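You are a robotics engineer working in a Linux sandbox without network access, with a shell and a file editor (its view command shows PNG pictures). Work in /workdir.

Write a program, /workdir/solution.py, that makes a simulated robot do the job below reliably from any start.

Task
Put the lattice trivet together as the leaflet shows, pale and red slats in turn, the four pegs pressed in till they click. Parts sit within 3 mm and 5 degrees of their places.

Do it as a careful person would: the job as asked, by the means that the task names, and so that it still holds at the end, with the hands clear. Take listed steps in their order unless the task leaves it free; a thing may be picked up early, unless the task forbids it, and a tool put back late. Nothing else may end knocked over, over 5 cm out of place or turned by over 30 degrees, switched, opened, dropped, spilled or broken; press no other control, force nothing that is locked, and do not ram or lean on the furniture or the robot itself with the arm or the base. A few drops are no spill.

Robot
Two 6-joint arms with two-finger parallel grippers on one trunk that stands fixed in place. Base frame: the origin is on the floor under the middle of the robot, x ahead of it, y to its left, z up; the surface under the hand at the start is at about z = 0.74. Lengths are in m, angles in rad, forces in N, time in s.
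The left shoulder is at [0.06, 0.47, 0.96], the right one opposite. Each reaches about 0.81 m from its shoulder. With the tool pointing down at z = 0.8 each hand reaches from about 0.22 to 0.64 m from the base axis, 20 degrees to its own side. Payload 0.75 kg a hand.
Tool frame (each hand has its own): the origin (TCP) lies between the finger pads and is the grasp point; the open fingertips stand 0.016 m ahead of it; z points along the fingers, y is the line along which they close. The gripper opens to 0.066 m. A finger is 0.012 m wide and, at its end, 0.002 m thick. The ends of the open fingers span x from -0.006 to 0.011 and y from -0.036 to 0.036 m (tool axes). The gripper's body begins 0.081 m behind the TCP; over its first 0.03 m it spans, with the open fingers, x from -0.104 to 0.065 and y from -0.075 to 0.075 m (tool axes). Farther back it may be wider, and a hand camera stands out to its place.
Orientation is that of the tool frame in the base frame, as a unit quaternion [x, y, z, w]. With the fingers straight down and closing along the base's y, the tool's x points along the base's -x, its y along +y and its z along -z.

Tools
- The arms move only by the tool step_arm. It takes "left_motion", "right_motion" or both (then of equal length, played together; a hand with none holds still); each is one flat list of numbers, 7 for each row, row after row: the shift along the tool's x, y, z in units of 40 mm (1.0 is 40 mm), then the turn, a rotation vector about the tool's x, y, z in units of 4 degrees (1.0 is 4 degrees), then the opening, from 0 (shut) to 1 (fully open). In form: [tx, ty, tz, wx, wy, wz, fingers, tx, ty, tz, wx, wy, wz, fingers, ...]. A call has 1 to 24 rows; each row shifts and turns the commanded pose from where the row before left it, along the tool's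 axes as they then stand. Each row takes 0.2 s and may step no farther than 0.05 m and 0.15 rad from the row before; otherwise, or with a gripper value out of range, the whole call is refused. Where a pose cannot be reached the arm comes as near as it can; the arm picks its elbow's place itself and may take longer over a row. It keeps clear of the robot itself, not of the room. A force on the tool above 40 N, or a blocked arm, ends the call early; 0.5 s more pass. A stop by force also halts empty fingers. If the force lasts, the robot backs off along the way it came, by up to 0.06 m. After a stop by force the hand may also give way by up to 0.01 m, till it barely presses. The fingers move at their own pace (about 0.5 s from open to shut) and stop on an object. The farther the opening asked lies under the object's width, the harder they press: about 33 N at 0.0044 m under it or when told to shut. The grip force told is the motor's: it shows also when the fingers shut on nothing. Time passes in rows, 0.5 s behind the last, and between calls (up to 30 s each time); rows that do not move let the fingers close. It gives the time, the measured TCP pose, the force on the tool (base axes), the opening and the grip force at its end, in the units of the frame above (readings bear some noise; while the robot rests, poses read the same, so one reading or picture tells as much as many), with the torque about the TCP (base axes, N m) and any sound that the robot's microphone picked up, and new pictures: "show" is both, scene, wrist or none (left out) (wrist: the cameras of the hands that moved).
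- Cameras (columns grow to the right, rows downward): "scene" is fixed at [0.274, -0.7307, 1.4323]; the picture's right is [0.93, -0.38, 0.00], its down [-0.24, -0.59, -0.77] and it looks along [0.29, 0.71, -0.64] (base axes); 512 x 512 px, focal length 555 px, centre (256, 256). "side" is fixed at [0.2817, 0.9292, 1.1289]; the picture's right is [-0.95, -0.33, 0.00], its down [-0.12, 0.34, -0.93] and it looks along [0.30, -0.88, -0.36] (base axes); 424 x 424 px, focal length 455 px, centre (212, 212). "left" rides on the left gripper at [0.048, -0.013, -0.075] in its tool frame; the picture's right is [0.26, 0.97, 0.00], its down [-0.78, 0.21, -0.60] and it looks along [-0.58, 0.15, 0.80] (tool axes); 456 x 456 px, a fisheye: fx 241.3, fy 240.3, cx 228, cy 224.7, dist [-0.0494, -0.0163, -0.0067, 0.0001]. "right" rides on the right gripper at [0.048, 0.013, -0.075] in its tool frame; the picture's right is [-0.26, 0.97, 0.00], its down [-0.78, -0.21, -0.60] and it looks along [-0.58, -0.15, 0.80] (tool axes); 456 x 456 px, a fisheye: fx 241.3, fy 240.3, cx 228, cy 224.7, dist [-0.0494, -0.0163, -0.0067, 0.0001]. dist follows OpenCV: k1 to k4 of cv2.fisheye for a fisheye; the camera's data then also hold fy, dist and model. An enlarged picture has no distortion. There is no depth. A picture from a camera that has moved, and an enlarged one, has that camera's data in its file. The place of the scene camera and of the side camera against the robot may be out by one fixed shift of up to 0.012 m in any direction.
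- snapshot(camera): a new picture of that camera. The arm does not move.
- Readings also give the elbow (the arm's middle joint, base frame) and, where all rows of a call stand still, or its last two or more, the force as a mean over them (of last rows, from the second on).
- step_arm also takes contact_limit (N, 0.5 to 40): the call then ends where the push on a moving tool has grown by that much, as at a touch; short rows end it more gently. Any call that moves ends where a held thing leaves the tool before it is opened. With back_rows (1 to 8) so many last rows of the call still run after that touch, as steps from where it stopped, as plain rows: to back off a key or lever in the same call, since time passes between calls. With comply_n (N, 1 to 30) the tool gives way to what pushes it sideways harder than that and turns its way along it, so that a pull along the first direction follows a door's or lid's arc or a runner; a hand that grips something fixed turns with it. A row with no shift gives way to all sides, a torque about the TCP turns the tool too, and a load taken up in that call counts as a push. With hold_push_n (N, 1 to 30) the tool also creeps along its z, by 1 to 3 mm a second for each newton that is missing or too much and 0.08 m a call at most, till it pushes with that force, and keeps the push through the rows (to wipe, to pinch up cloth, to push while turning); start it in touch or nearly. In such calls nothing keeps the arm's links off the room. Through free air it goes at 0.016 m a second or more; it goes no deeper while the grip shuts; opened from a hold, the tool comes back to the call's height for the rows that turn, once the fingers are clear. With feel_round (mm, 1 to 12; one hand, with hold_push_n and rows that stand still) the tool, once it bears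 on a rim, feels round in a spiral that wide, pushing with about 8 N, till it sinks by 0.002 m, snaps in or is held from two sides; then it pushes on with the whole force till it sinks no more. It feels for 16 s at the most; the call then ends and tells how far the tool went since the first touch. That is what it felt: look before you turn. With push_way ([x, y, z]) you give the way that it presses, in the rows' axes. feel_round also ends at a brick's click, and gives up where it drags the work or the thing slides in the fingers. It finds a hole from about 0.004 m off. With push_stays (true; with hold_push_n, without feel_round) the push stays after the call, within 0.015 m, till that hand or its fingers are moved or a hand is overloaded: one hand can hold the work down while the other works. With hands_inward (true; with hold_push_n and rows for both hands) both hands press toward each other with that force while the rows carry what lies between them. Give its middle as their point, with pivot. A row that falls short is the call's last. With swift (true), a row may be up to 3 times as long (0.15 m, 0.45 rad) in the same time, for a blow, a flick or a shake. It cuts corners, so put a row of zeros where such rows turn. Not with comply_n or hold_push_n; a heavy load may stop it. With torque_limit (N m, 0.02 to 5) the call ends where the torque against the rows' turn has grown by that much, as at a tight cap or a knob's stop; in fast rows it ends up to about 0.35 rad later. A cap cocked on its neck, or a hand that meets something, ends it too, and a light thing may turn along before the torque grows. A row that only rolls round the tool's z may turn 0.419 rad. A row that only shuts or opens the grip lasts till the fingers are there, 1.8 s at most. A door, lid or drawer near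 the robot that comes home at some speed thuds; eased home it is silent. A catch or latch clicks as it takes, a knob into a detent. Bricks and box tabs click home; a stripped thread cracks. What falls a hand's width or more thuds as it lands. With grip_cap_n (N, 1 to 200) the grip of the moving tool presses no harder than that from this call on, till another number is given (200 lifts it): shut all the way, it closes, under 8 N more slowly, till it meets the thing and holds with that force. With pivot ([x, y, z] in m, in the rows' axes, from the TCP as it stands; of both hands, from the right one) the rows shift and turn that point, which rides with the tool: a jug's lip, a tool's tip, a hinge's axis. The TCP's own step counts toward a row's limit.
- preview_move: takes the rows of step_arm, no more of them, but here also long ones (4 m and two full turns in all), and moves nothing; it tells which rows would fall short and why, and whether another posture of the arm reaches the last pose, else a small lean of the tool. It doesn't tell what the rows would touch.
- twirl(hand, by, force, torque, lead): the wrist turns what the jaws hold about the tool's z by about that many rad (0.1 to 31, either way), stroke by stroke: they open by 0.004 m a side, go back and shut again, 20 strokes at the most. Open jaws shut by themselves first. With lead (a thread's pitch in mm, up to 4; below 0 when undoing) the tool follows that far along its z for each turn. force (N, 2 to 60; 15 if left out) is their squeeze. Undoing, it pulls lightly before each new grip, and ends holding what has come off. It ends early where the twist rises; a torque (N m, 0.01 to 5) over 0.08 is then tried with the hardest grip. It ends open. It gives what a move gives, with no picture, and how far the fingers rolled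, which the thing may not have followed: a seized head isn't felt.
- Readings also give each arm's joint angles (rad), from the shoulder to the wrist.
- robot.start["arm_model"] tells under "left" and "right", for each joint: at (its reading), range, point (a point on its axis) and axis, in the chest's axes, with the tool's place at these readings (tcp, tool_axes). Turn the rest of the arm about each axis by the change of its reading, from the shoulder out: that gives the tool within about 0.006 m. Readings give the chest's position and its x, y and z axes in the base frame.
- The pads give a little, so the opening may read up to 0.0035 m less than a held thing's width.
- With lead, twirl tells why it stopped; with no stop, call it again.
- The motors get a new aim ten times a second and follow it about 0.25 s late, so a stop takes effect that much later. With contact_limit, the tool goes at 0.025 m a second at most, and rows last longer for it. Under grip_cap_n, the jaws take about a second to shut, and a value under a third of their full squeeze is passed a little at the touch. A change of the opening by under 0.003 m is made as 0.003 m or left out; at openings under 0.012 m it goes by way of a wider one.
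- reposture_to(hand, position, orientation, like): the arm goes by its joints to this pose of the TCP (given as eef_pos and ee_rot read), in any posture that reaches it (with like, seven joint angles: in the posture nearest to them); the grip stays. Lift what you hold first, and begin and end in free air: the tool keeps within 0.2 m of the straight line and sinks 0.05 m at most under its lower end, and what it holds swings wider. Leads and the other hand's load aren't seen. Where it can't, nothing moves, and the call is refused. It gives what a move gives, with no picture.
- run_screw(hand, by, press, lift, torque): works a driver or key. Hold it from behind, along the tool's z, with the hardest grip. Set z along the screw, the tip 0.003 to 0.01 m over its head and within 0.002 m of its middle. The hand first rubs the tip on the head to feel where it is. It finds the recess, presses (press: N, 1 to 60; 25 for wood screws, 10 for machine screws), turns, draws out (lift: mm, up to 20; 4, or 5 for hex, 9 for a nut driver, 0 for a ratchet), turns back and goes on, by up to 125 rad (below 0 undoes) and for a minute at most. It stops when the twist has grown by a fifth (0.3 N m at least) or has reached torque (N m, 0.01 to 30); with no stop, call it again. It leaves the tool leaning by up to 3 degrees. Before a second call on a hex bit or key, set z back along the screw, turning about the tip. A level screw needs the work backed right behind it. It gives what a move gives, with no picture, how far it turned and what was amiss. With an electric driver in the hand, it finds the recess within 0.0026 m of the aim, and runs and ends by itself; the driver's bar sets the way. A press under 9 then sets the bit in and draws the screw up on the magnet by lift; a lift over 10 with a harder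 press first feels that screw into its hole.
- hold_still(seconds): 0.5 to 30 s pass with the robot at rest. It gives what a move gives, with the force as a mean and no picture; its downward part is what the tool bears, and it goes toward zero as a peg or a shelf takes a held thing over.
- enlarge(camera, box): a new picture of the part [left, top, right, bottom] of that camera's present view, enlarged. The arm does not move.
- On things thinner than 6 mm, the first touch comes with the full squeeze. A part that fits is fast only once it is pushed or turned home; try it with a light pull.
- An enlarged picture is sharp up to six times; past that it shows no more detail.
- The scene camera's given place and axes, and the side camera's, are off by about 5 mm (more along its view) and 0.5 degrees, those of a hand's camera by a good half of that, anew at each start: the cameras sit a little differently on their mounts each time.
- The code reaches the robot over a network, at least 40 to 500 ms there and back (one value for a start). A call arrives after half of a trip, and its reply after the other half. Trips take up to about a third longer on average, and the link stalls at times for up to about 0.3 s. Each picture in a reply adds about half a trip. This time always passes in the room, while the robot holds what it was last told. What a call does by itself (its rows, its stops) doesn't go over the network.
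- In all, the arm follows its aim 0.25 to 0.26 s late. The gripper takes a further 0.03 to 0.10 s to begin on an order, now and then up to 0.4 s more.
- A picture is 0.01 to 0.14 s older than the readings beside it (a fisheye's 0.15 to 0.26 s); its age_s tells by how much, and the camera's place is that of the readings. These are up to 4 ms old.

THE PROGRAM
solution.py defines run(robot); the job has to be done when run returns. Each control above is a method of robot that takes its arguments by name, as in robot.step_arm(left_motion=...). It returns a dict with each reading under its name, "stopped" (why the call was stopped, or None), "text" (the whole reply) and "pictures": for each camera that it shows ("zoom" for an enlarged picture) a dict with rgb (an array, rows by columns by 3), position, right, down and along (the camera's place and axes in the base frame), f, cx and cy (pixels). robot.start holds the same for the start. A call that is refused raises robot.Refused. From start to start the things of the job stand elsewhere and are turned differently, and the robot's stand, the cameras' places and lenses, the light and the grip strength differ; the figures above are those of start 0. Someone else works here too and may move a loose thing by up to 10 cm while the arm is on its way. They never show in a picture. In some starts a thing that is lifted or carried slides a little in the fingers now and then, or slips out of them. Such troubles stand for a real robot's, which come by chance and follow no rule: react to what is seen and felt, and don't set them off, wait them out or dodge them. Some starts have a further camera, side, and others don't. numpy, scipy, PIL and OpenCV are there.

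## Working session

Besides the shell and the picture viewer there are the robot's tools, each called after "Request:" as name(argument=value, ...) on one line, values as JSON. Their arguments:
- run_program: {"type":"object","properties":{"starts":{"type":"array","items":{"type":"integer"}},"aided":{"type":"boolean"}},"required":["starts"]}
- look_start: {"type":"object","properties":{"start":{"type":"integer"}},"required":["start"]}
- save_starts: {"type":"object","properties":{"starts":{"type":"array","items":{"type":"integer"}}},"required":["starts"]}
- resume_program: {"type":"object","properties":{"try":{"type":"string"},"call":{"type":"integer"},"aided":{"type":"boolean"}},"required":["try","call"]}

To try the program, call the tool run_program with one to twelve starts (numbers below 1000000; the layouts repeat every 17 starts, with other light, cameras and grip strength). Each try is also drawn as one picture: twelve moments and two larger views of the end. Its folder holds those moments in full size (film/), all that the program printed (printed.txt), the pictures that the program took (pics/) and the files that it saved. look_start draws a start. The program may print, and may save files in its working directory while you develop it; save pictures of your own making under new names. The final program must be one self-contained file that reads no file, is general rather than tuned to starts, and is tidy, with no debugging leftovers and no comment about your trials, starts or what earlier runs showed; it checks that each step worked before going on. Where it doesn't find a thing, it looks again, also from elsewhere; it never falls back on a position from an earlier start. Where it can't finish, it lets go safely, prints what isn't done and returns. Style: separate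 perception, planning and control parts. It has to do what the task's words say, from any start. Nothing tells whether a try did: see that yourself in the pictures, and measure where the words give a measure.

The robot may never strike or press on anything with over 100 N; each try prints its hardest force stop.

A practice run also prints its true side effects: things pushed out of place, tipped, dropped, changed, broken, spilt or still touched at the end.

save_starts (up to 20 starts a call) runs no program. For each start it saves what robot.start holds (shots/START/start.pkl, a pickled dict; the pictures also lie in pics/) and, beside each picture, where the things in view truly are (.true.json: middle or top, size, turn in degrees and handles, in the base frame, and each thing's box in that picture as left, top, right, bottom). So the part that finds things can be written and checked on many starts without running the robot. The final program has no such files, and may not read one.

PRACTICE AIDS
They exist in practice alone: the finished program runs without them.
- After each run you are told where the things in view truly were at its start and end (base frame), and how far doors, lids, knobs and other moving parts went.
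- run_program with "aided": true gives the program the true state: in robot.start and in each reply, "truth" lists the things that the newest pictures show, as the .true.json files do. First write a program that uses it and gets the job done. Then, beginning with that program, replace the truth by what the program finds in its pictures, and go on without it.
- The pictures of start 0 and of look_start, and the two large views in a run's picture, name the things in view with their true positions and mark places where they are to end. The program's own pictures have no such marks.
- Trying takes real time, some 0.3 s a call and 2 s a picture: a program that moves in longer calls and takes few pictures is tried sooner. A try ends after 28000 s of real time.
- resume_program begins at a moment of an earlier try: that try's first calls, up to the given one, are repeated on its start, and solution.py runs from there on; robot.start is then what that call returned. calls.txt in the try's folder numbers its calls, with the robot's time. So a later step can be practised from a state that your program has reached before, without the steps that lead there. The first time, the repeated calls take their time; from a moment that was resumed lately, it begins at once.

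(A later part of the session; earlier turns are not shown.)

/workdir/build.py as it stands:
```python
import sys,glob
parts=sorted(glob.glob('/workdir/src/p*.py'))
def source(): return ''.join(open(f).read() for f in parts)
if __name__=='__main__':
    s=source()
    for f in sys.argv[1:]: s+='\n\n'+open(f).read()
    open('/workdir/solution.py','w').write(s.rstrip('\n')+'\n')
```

View /workdir/pics/m.png

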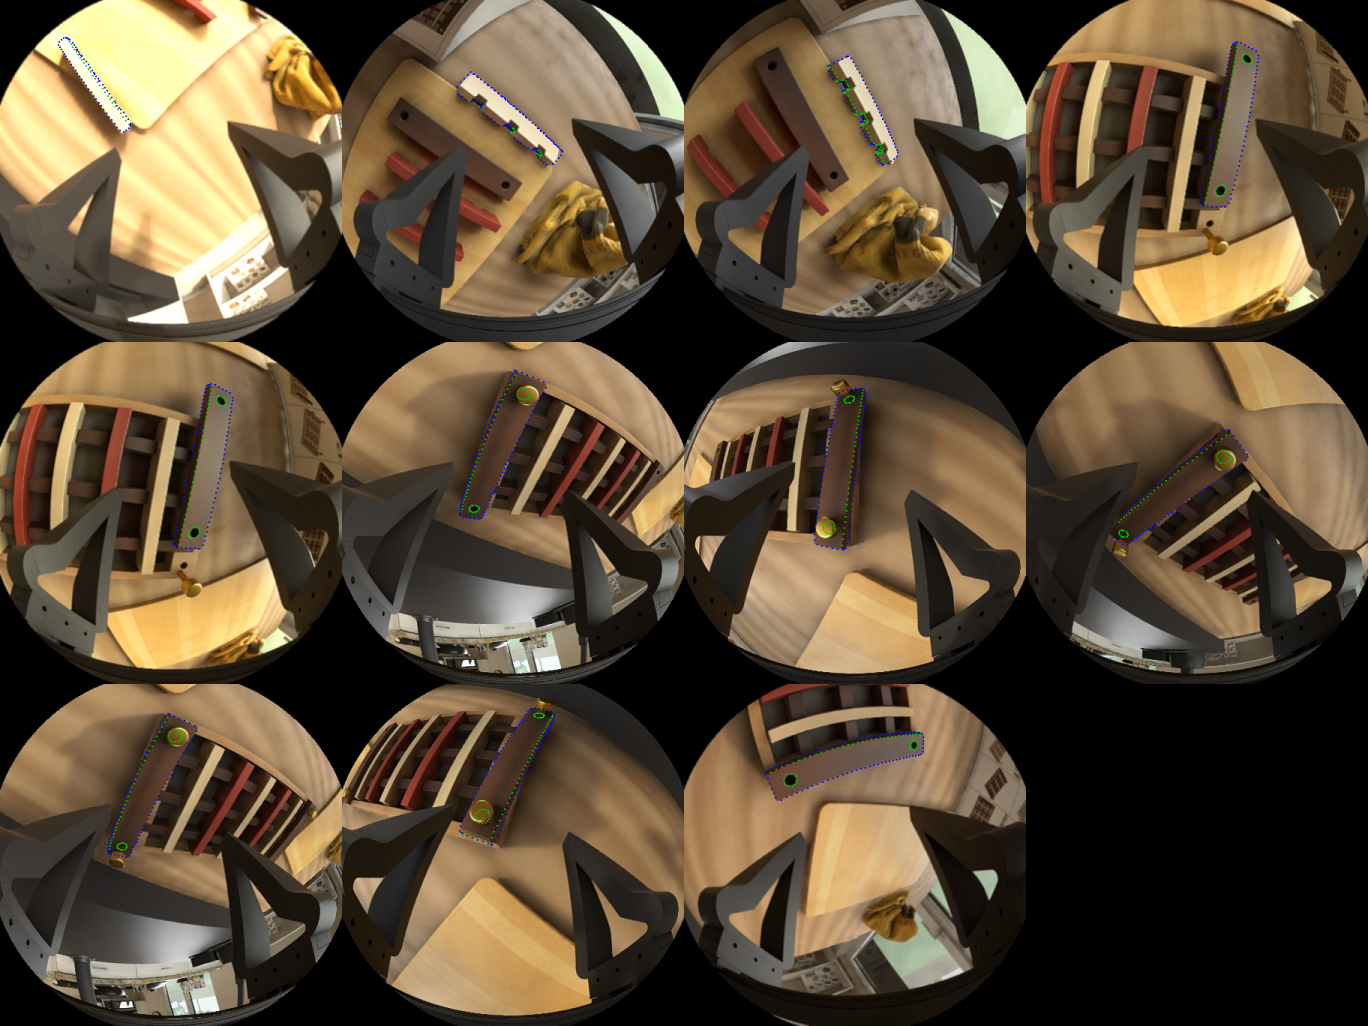

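```bash
cd /workdir && ls && wc -l src/*.py && cat dev/e46.py | head -400
```

```text
__pycache__
build.py
dev
final.py
lay.py
notes.txt
pics
runs
shots
solution.py
src
start0
texts.txt
   125 src/p0_head.py
   426 src/p1_model.py
   497 src/p2_picture.py
   352 src/p2x_find.py
    83 src/p3_calib.py
   589 src/p4_plan.py
   195 src/p5_arm.py
   553 src/p6_skills.py
   220 src/p7_job.py
  3040 total
from ed import sub
# ---- model
sub('src/p1_model.py',
('''    def peg_in(self, bar):
        """A peg that is in the end bar of this step, or None."""
        return next((self.placed(step) for step in self.fitted if BAR_OF.get(step) == bar), None)
''','''    def pegs_in(self, bar):
        """The pegs that are in the end bar of this step."""
        return [self.placed(step) for step in self.fitted if BAR_OF.get(step) == bar]
'''),
('''def block(name''','''def displacement(thing, other):
    """How far a point of a thing's outline lies at most from its like on another."""
    return norm(apply(thing.pose, thing.shape.bounds) - apply(other.pose, thing.shape.bounds)).max()


def block(name'''))
# ---- picture
sub('src/p2_picture.py',
('FAIR_MATCH, SURE_MATCH = 0.42, 0.5','FAIR_MATCH, SURE_MATCH, CLEAR_MATCH = 0.42, 0.5, 0.6'),
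(('def find_frame(','def plainness'),'''def find_frame(picture, known, steps):
    """The frame with the parts of these steps, anywhere in one picture and the way round that it was known; or None."""
    def fit(where):
        frame = Thing(FRAME, where)
        for pixels in (14, 4):
            if steps:
                frame = track_trivet(picture, frame.pose, steps)
            else:
                frame = fit_edges([picture], frame, pixels, (0.06,) * 3 + (0.02,) * 3)
        shown = frame.match > SURE_MATCH if steps else frame.match > FAIR_MATCH and frame.score > 0.6
        return [frame] if shown and frame.seen > 0.3 else []

    yaws = (yaw_of(known.pose) if known else 0) + np.arange(-15, 15) * 6 * DEG
    colours, holds = from_above([picture], TABLE + 0.012)
    places = find_outline(cue_of(colours, "grey"), holds, [[(0, *FRAME.INNER)]], 0.016, yaws, 0.03, 3, 0.04)
    stripes = [(STEPS[step][1][0, 3], *RED_SLAT.size[1::-1] / 2) for step in steps if STEPS[step][0] is RED_SLAT]
    if stripes:
        colours, holds = from_above([picture], TABLE + 0.032)
        places = find_outline(cue_of(colours, "red"), holds, [stripes], 0.012, yaws, 0.03, 3, 0.02) + places
    guesses, found = [flat_pose(x, y, TABLE + FRAME_HEIGHT, yaw) for x, y, yaw in places], []
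    for where in [known.pose] + guesses if steps else guesses + [known.pose] if known else guesses:
        found += fit(where)
        if found and found[-1].match > CLEAR_MATCH + 0.04:
            return found[-1]
    if found and steps:
        best = max(found, key=lambda frame: frame.evidence)
        found += [frame for row in SLAT_ROWS[[0, 1, 3, 4]] for frame in fit(best.pose @ shift(row * X))]
    return max(found, key=lambda frame: frame.evidence, default=None)


'''),
(('def fit_seated(','def is_seated'),'''@functools.lru_cache(None)
def end_bar_slips():
    """How an end bar may have left its place on the frame: slightly, swung about either hole, or far."""
    near = combinations(*[np.arange(-5, 6) * 0.0015] * 2, 0, np.arange(-7, 8) * 0.012)
    far = combinations(np.arange(-25, 26) * 0.003, np.arange(-9, 10) * 0.0025, 0, np.arange(-9, 10) * 0.025)
    swings = [shift(x * X) @ spin(Z, np.arange(-100, 101) * 0.006) @ shift(-x * X) for x in (-HOLE_Y, HOLE_Y)]
    return flat_pose(*near), np.vstack(swings), flat_pose(*far)


def fit_seated(pictures, shape, place, around):
    """Fits a part that should lie in a place, but may stand proud of it; an end bar may have slid."""
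    def fit(start):
        return fit_edges(pictures, Thing(shape, start), 4, (0.02,) * 3 + (0.003,) * 3, around, by_material=False)

    pitch = 0.009 / shape.size[0] * (shape is not PEG)
    fits = [fit(place @ shift(rise * Z) @ spin(Y, way * pitch))
            for rise, way in ((0, 0), (0.0045, 1), (0.0045, -1), (0.009, 0))]
    for slips, picture in itertools.product(end_bar_slips() if shape is END_BAR else (), pictures[-2:]):
        if max(seen.match for seen in fits) < CLEAR_MATCH or len(slips) < 2000:
            fits += map(fit, likely_poses(picture, Thing(shape, place), place @ slips, 2, around))
    return max(fits, key=lambda seen: seen.match + 0.05 * (seen is fits[0]))


'''),
(('def is_seated','HELD_SPREAD = '),'''def is_seated(part, place, pegs):
    """Whether a part is seen to lie in a place. Its pegs draw an end bar in, so it may lie aside, or swung about one."""
    if len(pegs) == 1:
        pivot = shift(pegs[0].position)
        place = pivot @ spin(Z, yaw_of(inverse(place) @ part.pose)) @ inverse(pivot) @ place
    leeway = np.array([0.008, 0.008, 0.0045]) if part.shape is END_BAR else 0.0045
    return part.match > FAIR_MATCH and norm((part.points - apply(place, part.shape.points)) / leeway).max() < 1


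'''))
# ---- finder
sub('src/p2x_find.py',
('''def fit_loose(pictures, guess, around, tilt=0.03, yaw=0.06):
    """Fits a part whose rest is only roughly known."""
    part = fit_edges(pictures, guess, 5, (tilt, tilt, yaw, 0.006, 0.006, 0.003), around)
''','''def fit_loose(pictures, guess, around, turns=(0.03, 0.03, 0.06)):
    """Fits a part whose rest is only roughly known; turns are the doubts in its roll, pitch and yaw."""
    part = fit_edges(pictures, guess, 5, (*turns, 0.006, 0.006, 0.003), around, turn(yaw_of(guess.pose) * Z))
'''),
('around, tilt, 0.2)','around, (tilt, tilt, 0.2))'),
(('def find_bars(','def merit'),'''def bar_at(pictures, shape, level, supports, around):
    """The bar near a level place: on one of its faces, or else leaning on a board's edge."""
    def fits_near(guess, roll):
        views, guess = best_views(pictures, apply(guess, shape.points)), Thing(shape, guess)
        return [fit_loose(views, Thing(shape, start), around, (roll, 0.03, 0.06))
                for start in likely_poses(views[0], guess, slips @ guess.pose, 2, around)]

    along, across, twist = combinations(np.arange(-8, 9) * 0.002, np.arange(-5, 6) * 0.002, np.arange(-3, 4) * 0.006)
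    slips = level @ flat_pose(along, across, 0, twist / shape.size[0]) @ inverse(level)
    faces = range(2 if shape is END_BAR else 4)
    fits = [fit for face in faces for fit in fits_near(laid_down(shape, level, face, supports), 0.03)]
    steps = np.ptp(ground(apply(level, np.outer([-0.025, 0.025], Y)), [on for on in supports if on.shape is BOARD]))
    if steps and 0.1 < max(map(merit, fits), default=0) < 0.55:
        for face, roll in itertools.product([0] if shape is END_BAR else [1, 3], (-0.55, 0.55)):
            fits += fits_near(shift((TABLE + 0.012) * Z) @ level @ spin(X, face * np.pi / 2 + roll), 0.2)
    return sorted(fits, key=merit)[-1:]


def bar_places(shape, supports, colours, holds):
    """Level places where the map suggests a bar: by its colour, and in turn by how it stands out near a board."""
    half = shape.size[0] / 2
    outlines = [[(0, half, width)] for width in {RUNNER: [0.008], END_BAR: [0.013]}.get(shape, [0.008, 0.013])]
    yaws = np.linspace(0, np.pi, int(300 * half), endpoint=False)
    maps = [(np.clip(cue_of(colours, shape.material), -0.15, 0.4), holds)]
    if shape is PALE_SLAT:
        near = footprints([thing for thing in supports if thing.shape is BOARD], 0.06)
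        maps.append((np.clip(cue_of(colours, "grey") + cue_of(colours, "pale") / 2, -0.6, 0.6), holds * near))
    places = [find_outline(cue, where, outlines, 0.012, yaws, 0.02, 50, 0.016) for cue, where in maps]
    return [flat_pose(x, y, 0, yaw) for x, y, yaw in filter(None, itertools.chain(*itertools.zip_longest(*places)))]


def find_bars(shape, supports, pictures, colours, holds, around, count):
    """Bars that stand or lie; the frame, which is full of their likes, gets few of the tries."""
    found, tried, tries = [], [], {False: count + 7, True: 4}
    for level in bar_places(shape, supports, colours, holds):
        sure, spot = [part for part in found if merit(part) > 0.5], level[:3, 3] + TABLE * Z
        on_frame = any(distance_from(thing, spot) < 0.005 for thing in supports if thing.shape is FRAME)
        taken = [np.abs(apply(inverse(level), part.position[None])[0, :2]) < (shape.size[0] / 2, 0.012) for part in sure]
        taken += [np.abs((inverse(level) @ other)[[0, 1, 1], [3, 3, 0]]) < (0.008, 0.005, 0.08) for other in tried]
        if len(sure) < count and tries[on_frame] and not any(map(all, taken)):
            found = distinct(sorted(found + bar_at(pictures, shape, level, supports, around), key=merit, reverse=True))
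            tried.append(level)
            tries[on_frame] -= 1
    return found


'''),
('''def find_pegs(pictures, cue, holds, around, count):''','''def find_pegs(pictures, colours, holds, around, count):'''),
('cv2.blur(cue, (7, 7))','cv2.blur(cue_of(colours, "brass"), (7, 7))'),
('finder(pictures, cue_of(colours, shape.material), free','finder(pictures, colours, free'))
# ---- planning
sub('src/p4_plan.py',
('MEETING_SPOT = np.array([0.36, 0, 0.89])','MEETING_SPOT, MEETING_FLOOR = np.array([0.36, 0, 0.92]), 0.815'),
('scene.peg_in(BAR_OF[step])','scene.pegs_in(BAR_OF[step])'),
('[0, 2.8, -2.8, 1.4, -1.4, 5, -5]','[0, 2.6, -2.6, 5.2, -5.2, 1.3, -1.3]'),
('''def meeting_tools(arm):''','''def stays_high(tools):
    """Whether the hand's body keeps well over the trivet at tool poses, and when drawn back from them."""
    corners = np.vstack([box_points(box, 1) for box in Hand.BODY])
    lowest = (tools[..., 2, :3] @ corners.T).min(-1) + tools[..., 2, 3]
    return lowest - 0.06 * np.maximum(tools[..., 2, 2], 0) > MEETING_FLOOR


def meeting_tools(arm):'''),
('''    return tools[costs < 0.6], costs[costs < 0.6]''','''    able = (costs < 0.6) & stays_high(tools)
    return tools[able], costs[able]'''),
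('''facing = taker.kinematics.sign * tools[..., 1, 2] > 0.25''','''facing = (taker.kinematics.sign * tools[..., 1, 2] > 0.25) & stays_high(tools)'''),
('''        able = np.isfinite(costs)
        if skew and''','''        able = np.isfinite(costs)
        costs[able] += crowding(tools[able], np.broadcast_to(spans, costs.shape)[able], things)
        if skew and'''),
('''def picks_of(arm''','''def crowding(tools, spans, things):
    """The cost of having things close beside the fingertips, whatever lies under them."""
    tips = finger_corners(0, np.array([0.016, 0.008])).reshape(-1, 3)
    points = tips + np.sign(tips[:, 1] + np.repeat([1e-6, -1e-6], 8))[:, None] * Y * (spans[:, None, None] / 2 + PICK_PLAY)
    return 200 * (0.007 - clearance(apply(tools, points) + 0.005 * Z, things, enough=0.007, floor=-np.inf)) if len(tools) else 0


def picks_of(arm'''),
('''        miss = twist_of(inverse(tool) @ pick.tool)
        pick.cost += 2 * (norm(miss[3:]) < 0.02 and norm(miss[:3]) < 0.3)
''','''        miss = inverse(tool) @ pick.tool
        if norm(miss[:3, 3]) < 0.02:
            pick.cost += 1 * (shape is not PEG) + 1.5 * (min(abs(miss[1, 1]), miss[2, 2]) > 0.95)
'''))
# ---- skills
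sub('src/p6_skills.py',
(('        """Finds the frame in one of these','    def calibrate'),'''        """Finds the frame in one of these pictures, or else in new ones; a poor find needs a second one like it."""
        scene = self.scene
        earlier = [scene.frame] if scene.frame else []
        for picture in itertools.chain(pictures, self.looks_for_frame()):
            frame = find_frame(picture, scene.frame, scene.fitted)
            note('locate', frame and (frame.position * 1000, yaw_of(frame.pose) / DEG, frame.match), picture=picture, things=[frame] if frame else [])
            if frame and (frame.match > CLEAR_MATCH or any(displacement(frame, other) < 0.01 for other in earlier)):
                scene.frame = Thing(FRAME, frame.pose)
                return
            earlier += [frame] if frame else []
        raise Trouble("the frame is not in sight")

'''),
('find_frame(picture, yaw_of(scene.frame.pose), ())','find_frame(picture, scene.frame, ())'),
('''                if norm(twist_of(inverse(before) @ scene.frame.pose) * [0, 0, 0.15, 1, 1, 0]) > 0.02:''','''                if displacement(scene.frame, Thing(FRAME, before)) > 0.025:'''),
(('        pictures = self.two_views(points, distance, slant)\n','    def judge_seat'),'''        pictures, aligned = self.two_views(points, distance, slant), False
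        for picture in pictures:
            trivet = track_trivet(picture, scene.frame.pose, steps, [] if doubtful is None else [scene.placed(doubtful)])
            note('align', trivet.match, trivet.seen, twist_of(inverse(scene.frame.pose) @ trivet.pose) * 1000)
            if trivet.match > FAIR_MATCH:
                picture.align(trivet, scene.frame.pose)
                aligned = True
        if not aligned:
            self.locate_frame()
        return pictures

'''),
('''        if is_seated(seen, where):
            scene.fitted[step].pose = inverse(scene.frame.pose) @ seen.pose
        scene.fitted[step].inspected = is_seated(seen, where)
''','''        scene.fitted[step].inspected = is_seated(seen, where, scene.pegs_in(step))
        if scene.fitted[step].inspected:
            scene.fitted[step].pose = inverse(scene.frame.pose) @ seen.pose
'''),
('if merit(seen) < 0.22:','if merit(seen) < 0.22 and seen.match < CLEAR_MATCH:'),
('if merit(turned) > merit(seen) + 0.03:','if merit(turned) > merit(seen) + 0.03 and turned.match > seen.match:'),
('''            if shape is PEG and not scene.fitted[BAR_OF[step]].inspected:
                self.look_at_seat(BAR_OF[step])
''','''            if shape is PEG:
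                seen = self.look_at_seat(BAR_OF[step])
                if not scene.fitted[BAR_OF[step]].inspected and (seen.match > SURE_MATCH or not scene.pegs_in(BAR_OF[step])):
                    raise Trouble("the end bar has been moved")
'''))
sub('src/p5_arm.py',
('''        self.robot, self.reply = robot, robot.start
''','''        self.robot, self.reply, self.clicks = robot, robot.start, 0
'''),
('''        return self.reply

    def heard(self, sound):
        return any(line.startswith("heard") and sound in line for line in self.reply["text"].splitlines())
''','''        self.clicks += any(line.startswith("heard") and "snap" in line for line in self.reply["text"].splitlines())
        return self.reply
'''),
('"""The robot, and the readings that it gave last."""','"""The robot, the readings that it gave last, and how many clicks it has heard."""'))
sub('src/p6_skills.py',
(('        arm, press = plan_press(','    def slide'),'''        arm, press = plan_press(self.arms, self.scene, step)
        self.hover_at_frame(arm, shift(0.055 * Z) @ press)
        tool, arm.opening, clicks = self.scene.frame.pose @ press, 0.0, self.link.clicks
        note('press', arm.side, np.arccos(-tool[2, 2].clip(-1, 1)) / DEG)
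        arm.line(shift(0.028 * Z) @ tool, still=3)
        arm.ease(shift(0.017 * Z) @ tool)
        arm.line(tool, SLOW, contact_limit=6)
        note('touch', (arm.tool - tool)[:3, 3] * 1000, arm.force)
        for force in range(6, 42, 3):
            if force == 30:
                self.stir(arm, tool, 16)
            done, proud = arm.bear_down(tool, force), arm.tool[2, 3] - tool[2, 3]
            note('push', force, twist_of(inverse(tool) @ arm.tool)[:3] * 1000, (arm.tool - tool)[:3, 3] * 1000, arm.force)
            if self.link.clicks > clicks or not done or arm.force[2] > 34 or proud < -0.005:
                break
        if self.link.clicks > clicks:
            arm.bear_down(tool, min(force, 20))
        self.lift_off(arm, tool)
        return self.link.clicks > clicks, proud

'''),
('''        circle = np.vstack([turn(np.outer(np.arange(7) * 60 * DEG, Z)) @ X * 0.0017, 0 * X])
        arm.follow(arm.kinematics.joints(shift(circle + (arm.tool - tool)[2, 3] * Z) @ tool), SLOW, push=6)
        yield''','''        self.stir(arm, tool, 6)
        yield'''),
('''    def probe(self''','''    def stir(self, arm, tool, force):
        """Moves in a small circle over a tool pose, bearing down with a force."""
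        circle = np.vstack([turn(np.outer(np.arange(7) * 60 * DEG, Z)) @ X * 0.0017, 0 * X])
        arm.follow(arm.kinematics.joints(shift(circle + (arm.tool - tool)[2, 3] * Z) @ tool), SLOW, push=force)

    def probe(self'''),
('''                if 0 < height < max(0.0038, np.median(heights or 0) - 0.002):''','''                if 0 < height < (np.median(heights[-4:]) - 0.002 if len(heights) > 1 else max(0.0038, sum(heights) - 0.002)):'''))
sub('src/p7_job.py',
('''        self.pressed, self.failed_picks, self.doubt, self.reviewed = set(), [], None, False
''','''        self.pressed, self.spoilt, self.failed_picks, self.doubt, self.reviewed = set(), set(), [], None, False
'''),
(('        if not scene.fitted[step].inspected and not scene.peg_in','    def fit_one'),'''        if not scene.fitted[step].inspected and not scene.pegs_in(step):
            del scene.fitted[step]
            self.pressed.discard(step)
            if seen.match > (SURE_MATCH if seen.shape is END_BAR else CLEAR_MATCH):
                scene.loose.append(seen)
                self.doubt = None
            raise Trouble(f"the {seen.shape.name} does not lie in its place")
        if not scene.fitted[step].inspected and len(scene.pegs_in(step)) == 2 and seen.match > SURE_MATCH:
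            self.spoilt.add(step)
        scene.fitted[step].inspected, self.doubt = True, None

'''),
(('        for _ in range(2):\n            clicked, proud','        self.doubt = Thing(PEG'),'''        for presses in range(1, 5):
            clicked, proud = self.worker.press(step)
            if clicked or presses == 4 and proud < 0.005:
                self.pressed.add(step)
                self.spoilt |= set() if clicked else {step}
                scene.fitted[step].inspected = clicked
                return
            if presses > 1 and not -0.005 < proud < 0.0115:
                break
'''),
('job.open_steps() + job.unchecked()]','job.open_steps() + job.unchecked() + sorted(job.spoilt)]'))
```

```bash
cd /workdir && cat dev/lib.py && cat dev/t72.py && cat dev/harness.py && ls runs 2>/dev/null | tail -30
```

```text
import sys,pickle,glob,time; sys.path.insert(0,'/workdir')
import build
def note(*a,**k):
    if VERBOSE[0]: print(*a)
VERBOSE=[True]
open('/tmp/SRC.py','w').write(build.source()); exec(compile(build.source(),'/tmp/SRC.py','exec'))
from PIL import Image
np.set_printoptions(precision=2,suppress=True,linewidth=200)
def mont(ims,nc,out='pics/m.png',scale=1):
    ims=[np.dstack([i]*3) if i.ndim==2 else i for i in ims]
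    h=max(i.shape[0] for i in ims); w=max(i.shape[1] for i in ims)
    W=np.zeros((h*((len(ims)+nc-1)//nc),w*nc,3),np.uint8)
    for k,i in enumerate(ims): W[k//nc*h:k//nc*h+i.shape[0],k%nc*w:k%nc*w+i.shape[1]]=np.clip(i,0,255)
    if scale!=1: W=cv2.resize(W,None,fx=scale,fy=scale,interpolation=cv2.INTER_AREA if scale<1 else cv2.INTER_CUBIC)
    Image.fromarray(W).save('/workdir/'+out)
S10=[0,2,3,4,6,7,9,13,15,16]
def d10(s): return pickle.load(open(f'/workdir/runs/010_start{s}/log.pkl','rb'))
class FakeRobot: pass
def fake_arms(s):
    R=FakeRobot(); R.start=pickle.load(open(f'/workdir/shots/{s}/start.pkl','rb'))
    return {k:Arm(Link(R),k) for k in('left','right')}
def pic_of(arms,d,cal=True):
    a=arms[d['side']]; a.link.reply=d['r']; return Picture(a,d['pic'],cal)
def draw(p,things,scale=1,around=(),im=None):
    im=cv2.resize(p.rgb if im is None else im,None,fx=scale,fy=scale,interpolation=cv2.INTER_CUBIC).copy()
    for t in things:
        e=EdgeSamples(p,t.shape,t.pose,around)
        for (u,v),pol in zip(e.pixels*scale,e.polarity): im[max(0,int(v-.5)):int(v+1.5),max(0,int(u-.5)):int(u+1.5)]=(0,0,255) if pol else (0,200,0)
    return im
def align(where,ref):
    return where@spin(Z,np.pi) if where[:3,0]@ref[:3,0]<0 else where
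def cal10(s,D=None,verbose=False,only=None):
    D=D or d10(s); arms=fake_arms(s); F=pickle.load(open('/workdir/dev/frames10.pkl','rb'))[s]; S=[]; ref=None
    for k,a in arms.items(): a.mount=locate_camera(a,[pic_of(arms,d,False) for d in D['log'] if d['side']==k][:9])
    for k,side,q,T,info,sc,seen in F:
        if only and not only(k,side): continue
        p=pic_of(arms,D['log'][k],False); w=p.pose@T
        if norm(w[:2,3]-[.5,0])>.2: continue
        if ref is None: ref=w
        if w[:3,0]@ref[:3,0]<0:
            w=w@spin(Z,np.pi); A=np.diag([-1,-1,1,-1,-1,1.]); info=A@info@A
        f=Thing(FRAME,w); f.information=info
        S.append(Sighting(p,f,int(s==3 and np.linalg.norm(w[:2,3]-[.517,-.034])<.045)))
    t=time.time(); places,mis=calibrate(list(arms.values()),S)
    if verbose:
        tf=[t for t in D['truth'] if 'frame' in t['name']][0]
        print(s,round(time.time()-t,2),'frame err',(places[0][:2,3]-tf['centre'][:2])*1000,round(wrap(yaw_of(places[0])-tf['yaw']*DEG,np.pi)/DEG,1),'mis',np.round(mis).astype(int))
        for a in arms.values(): print('   ',np.r_[a.kinematics.offsets,twist_of(inverse(a.nominal.base)@a.kinematics.base),twist_of(inverse(a.nominal.hand)@a.kinematics.hand)].__mul__(1000).round(1))
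        E=np.array([twist_of(inverse(places[x.stay])@x.pose) for x,m in zip(S,mis) if m<6]); print('    rms',E.std(0)*1000)
    return D,arms,places,S
SH={'long dark runner':RUNNER,'pale slat':PALE_SLAT,'red slat':RED_SLAT,'end bar':END_BAR,'brass peg':PEG}
def true_things(truth,only_flat=True):
    out=[]
    for t in truth:
        if t['name'] in SH and (not only_flat or (t['tilt']==0 and t['name']!='brass peg')):
            x=Thing(SH[t['name']],flat_pose(*t['centre'],t['yaw']*DEG+(np.pi/2 if t['name']=='end bar' else 0))); x.tilt=t['tilt']; out.append(x)
    return out
def load_cal(s):
    arms=fake_arms(s); c,places=pickle.load(open('/workdir/dev/cal10.pkl','rb'))[s]
    for k,a in arms.items(): a.kinematics.__dict__; a.kinematics=Kinematics(k); a.kinematics.__dict__.update(c[k][0]); a.mount=c[k][1]
    return d10(s),arms,places
exec(open('/workdir/dev/truth.py').read())
import json
def shot_truth(s):
    th={}
    for f in glob.glob(f'/workdir/shots/{s}/pics/*.true.json'):
        for t in json.load(open(f))['things']: th[(t['name'],tuple(t['centre']))]=t
    return list(th.values())
def top_view(sc,extra=(),scale=1):
    im=np.dstack([sc.table*60]*3).astype(np.uint8).copy()
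    col={'dark':(150,90,60),'pale':(255,255,200),'red':(255,0,0),'brass':(255,220,0),'grey':(100,200,255),'wood':(120,120,120),'cloth':(200,0,200)}
    for t in sc.things()+list(extra):
        c=(t.points[:,1::-1]-MAP_CORNER[::-1])/MAP_CELL
        cv2.polylines(im,[cv2.convexHull(np.round(c).astype(np.int32))],True,col[t.shape.material])
    return im[::-1,::-1][30:370,70:630].copy()
SHAPES={s.name:s for s in (FRAME,RUNNER,PALE_SLAT,RED_SLAT,END_BAR,PEG,BOARD,HOLDER,LEAFLET)}
class FakeArm:
    def __init__(s,d):
        s.side,s.joints,s.mount,s.gap=d['side'],d['joints'],d['mount'],d['gap']; s.kinematics=Kinematics(s.side); s.kinematics.__dict__.update(d['kin']); s.tool=s.kinematics.tool(s.joints); s.lens=Lens(d['data'])
def unpack(d):
    if d['data']['rgb'].ndim<3: d['data']['rgb']=cv2.imdecode(d['data']['rgb'],1)
    a=FakeArm(d); a.table_colour=d.get('colour'); return Picture(a,d['data'])
def checkpoint(*a): pass
def load_cp(path):
    R=FakeRobot(); R.start={}; link=Link(R)
    class Loader(pickle.Unpickler):
        def persistent_load(s,k): return SHAPES[k[1]] if k[0]=='shape' else link if k[0]=='link' else globals()[k[1]]
    job,_,_,link.reply=Loader(open('/workdir/runs/'+path,'rb')).load(); return job
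def noted(run,n):
    d=pickle.load(open(glob.glob(f'/workdir/runs/{run}/n{n:03d}.pkl')[0],'rb'))
    return unpack(d),[Thing(SHAPES.get(k) or assembly(tuple(d.get('fitted',()))),w) for k,w in d['things']]
def moves(run):
    out=[]
    with open(glob.glob(f'/workdir/runs/{run}/moves.pkl')[0],'rb') as f:
        try:
            while True: out.append(pickle.load(f))
        except EOFError: return out

def wrap(angle, period=2 * np.pi): return (angle + period / 2) % period - period / 2
from lib import *
VERBOSE[0]=False
def cp(run,call): return load_cp(run+'/'+max((f for f in glob.glob('/workdir/runs/'+run+'/cp_*') if int(f.split('_')[-1][:-4])<=call),key=lambda f:int(f.split('_')[-1][:-4])).split('/')[-1])
ims=[]
for run,call,ns,reg in (('045_start36',719,range(184,196),None),('045_start36',719,range(201,213),None),('045_start34',345,(71,72),(742,-325)),('045_start34',345,(74,75),(742,-325))):
    sc=cp(run,call).scene; sc.loose=[p for p in sc.loose if p.shape is not PALE_SLAT]
    pics=[noted(run,n)[0] for n in ns]
    t=time.time(); found,h=find_parts(pics,sc,[PALE_SLAT],True if reg is None else norm(map_points(.76)-np.r_[reg,760]/1000)<.14); print(run,len(found),time.time()-t)
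    for p in (found+h)[:3]: print('  ',p.position*1000,int(np.arccos(p.pose[2,2])/DEG),round(p.score,2),round(p.match,2))
    if found:
        ims.append(draw(best_views(pics,found[0].points)[0],found))
        if reg:
            job=cp(run,call); P=sorted(picks_of(job.arms[1],found[0],sc.things()),key=lambda p:p.cost); print([(round(p.cost,1),p.width,round(p.span,3),int(np.arccos(-p.tool[2,2])/DEG)) for p in P[:4]])
for run,call,step,ns in (('045_start44',795,9,(177+1,179)),('045_start44',795,9,(178,179,180,181)),('045_start38',571,8,(125,126)),('045_start38',708,8,(149,150)),('045_start38',708,8,(151,152)),('045_start38',1035,8,(211,212)),('045_start38',1035,8,(213,214)),('045_start38',509,9,(112,113))):
    sc=cp(run,call).scene; pics=[noted(run,n)[0] for n in ns]; steps=[s for s in sc.fitted if s!=step]
    for p in pics:
        tr=track_trivet(p,sc.frame.pose,steps,[sc.placed(step)])
        if tr.match>FAIR_MATCH: p.align(tr,sc.frame.pose)
    where=sc.frame.pose@STEPS[step][1]; t=time.time()
    seen=fit_seated(pics,END_BAR,where,sc.things(fitted=False)+[sc.placed(o) for o in steps])
    print(run,ns,round(time.time()-t,1),round(seen.match,2),twist_of(inverse(where)@seen.pose)*1000,is_seated(seen,where,sc.pegs_in(step)))
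    ims.append(draw(pics[0],[seen]))
mont(ims,4,scale=.75)
import pickle,sys,time,os,traceback,io
np.set_printoptions(precision=1,suppress=True,linewidth=250)
TEXTS=open('texts.txt','a'); NOTES=open('notes.txt','a'); COUNT=[0]; SHOTS=[0]; CLOCK=[0]
def draw(p,things,scale=1,around=()):
    im=cv2.resize(p.rgb,None,fx=scale,fy=scale,interpolation=cv2.INTER_CUBIC).copy()
    for t in things:
        e=EdgeSamples(p,t.shape,t.pose,around)
        for (u,v),pol in zip(e.pixels*scale,e.polarity): im[max(0,int(v-.5)):int(v+1.5),max(0,int(u-.5)):int(u+1.5)]=(0,160,255) if pol else (0,255,0)
    return im
def pack(p): return dict(side=p.arm.side,joints=p.joints,data=dict(p.data,rgb=cv2.imencode('.png',p.rgb)[1]),kin=p.arm.kinematics.__dict__,mount=p.arm.mount,gap=p.arm.gap,colour=p.arm.table_colour)
def note(*a,picture=None,things=(),pictures=()):
    tag=''
    for p in ([picture] if picture is not None else pictures):
        SHOTS[0]+=1; tag=f'[n{SHOTS[0]:03d}]'
        pickle.dump(dict(pack(p),things=[(t.shape.name,t.pose) for t in things],fitted=sorted(JOB[0].scene.fitted)),open(f'n{SHOTS[0]:03d}.pkl','wb'))
    print(f'#{COUNT[0]}',tag,*[f'{x:.3f}' if isinstance(x,float) else x for x in a],file=NOTES,flush=True)
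_call=Link.call
def _counted(self,control,**kw):
    try: r=_call(self,control,**kw)
    finally: COUNT[0]+=1
    CLOCK[0]=r['clock']
    extra=[l for l in r['text'].split('\n') if not l.startswith(('left','right','chest','clock','taken')) and 'stops so far' not in l and 'times; it has an f' not in l and l.strip()]
    if extra: note('   reply',[l.replace('; the commanded pose now lies on the row\'s line, as far along as the tool got','').replace('the force on the tool changed by as much as was asked','touch') for l in extra])
    if not COUNT[0]%50: print(list(r),r['text'],file=TEXTS,flush=True)
    return r
Link.call=_counted
SHAPES={s.name:s for s in (FRAME,RUNNER,PALE_SLAT,RED_SLAT,END_BAR,PEG,BOARD,HOLDER,LEAFLET)}
JOB=[None]
class Saver(pickle.Pickler):
    def persistent_id(s,o):
        if isinstance(o,Shape) and SHAPES.get(o.name) is o: return ('shape',o.name)
        if isinstance(o,Link): return ('link',)
        if isinstance(o,type) and globals().get(o.__name__) is o and o.__module__ in(__name__,'<run_path>'): return ('class',o.__name__)
    def reducer_override(s,o):
        if type(o).__name__ in('Job','Worker','Scene','Arm','Thing','Kinematics','Lens','Sighting','Shape'): return object.__new__,(type(o),),o.__dict__
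        return NotImplemented
LIMIT={'troubles':12,'clock':3800,'same':5}; TROUBLES=[0]; LAST=[]
class Abort(Exception): pass
_print=print
def print(*a,**k):
    if not k and str(a[0]).startswith('Trying again'):
        TROUBLES[0]+=1
        LAST.append(a[0])
        if TROUBLES[0]>LIMIT['troubles'] or (len(LAST)>=LIMIT['same'] and len(set(LAST[-LIMIT['same']:]))==1) or CLOCK[0]>LIMIT['clock']: _print(*a); raise Abort('troubles')
    _print(*a,**k)
_run0=run
def run(robot):
    try: _run0(robot)
    except Abort as e: _print('ABORT',e)
    _print(f'clock {CLOCK[0]:.0f} calls {COUNT[0]} cpu {time.process_time():.0f}')
def checkpoint(job,name):
    if CLOCK[0]>LIMIT['clock']: raise Abort('clock')
    with open(f'cp_{COUNT[0]}.pkl','wb') as f: Saver(f).dump((job,COUNT[0],SHOTS[0],{k:v for k,v in job.worker.link.reply.items() if k!='pictures'}))
    note('== checkpoint',name,f'clock {CLOCK[0]:.0f} cpu {time.process_time():.0f}')
def restore(robot,path):
    link=Link(robot)
    class Loader(pickle.Unpickler):
        def persistent_load(s,k): return SHAPES[k[1]] if k[0]=='shape' else link if k[0]=='link' else globals()[k[1]]
    job,COUNT[0],SHOTS[0],reply=Loader(open(path,'rb')).load(); link.reply={**reply,**link.reply}; JOB[0]=job; return job
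_init=Job.__init__
def _remember(self,robot): _init(self,robot); JOB[0]=self
Job.__init__=_remember
def resume_from(path):
    def init(self,robot):
        _init(self,robot) if 'left' in robot.start.get('pictures',{}) and 'right' in robot.start['pictures'] else None
        self.__dict__.update(restore(robot,'/workdir/runs/'+path).__dict__); JOB[0]=self
        for a in self.arms: a.reset_trim(); a.aim=a.joints
    Job.__init__=init; Job.get_ready=lambda self:None
040_start5
041_start0
041_start7
042_start7
043_start7
044_start17
044_start20
044_start22
044_start24
044_start25
044_start27
044_start28
044_start29
044_start30
044_start31
044_start32
044_start33
045_start34
045_start35
045_start36
045_start37
045_start38
045_start40
045_start41
045_start43
045_start44
045_start46
045_start47
046_start57
046_start63
```

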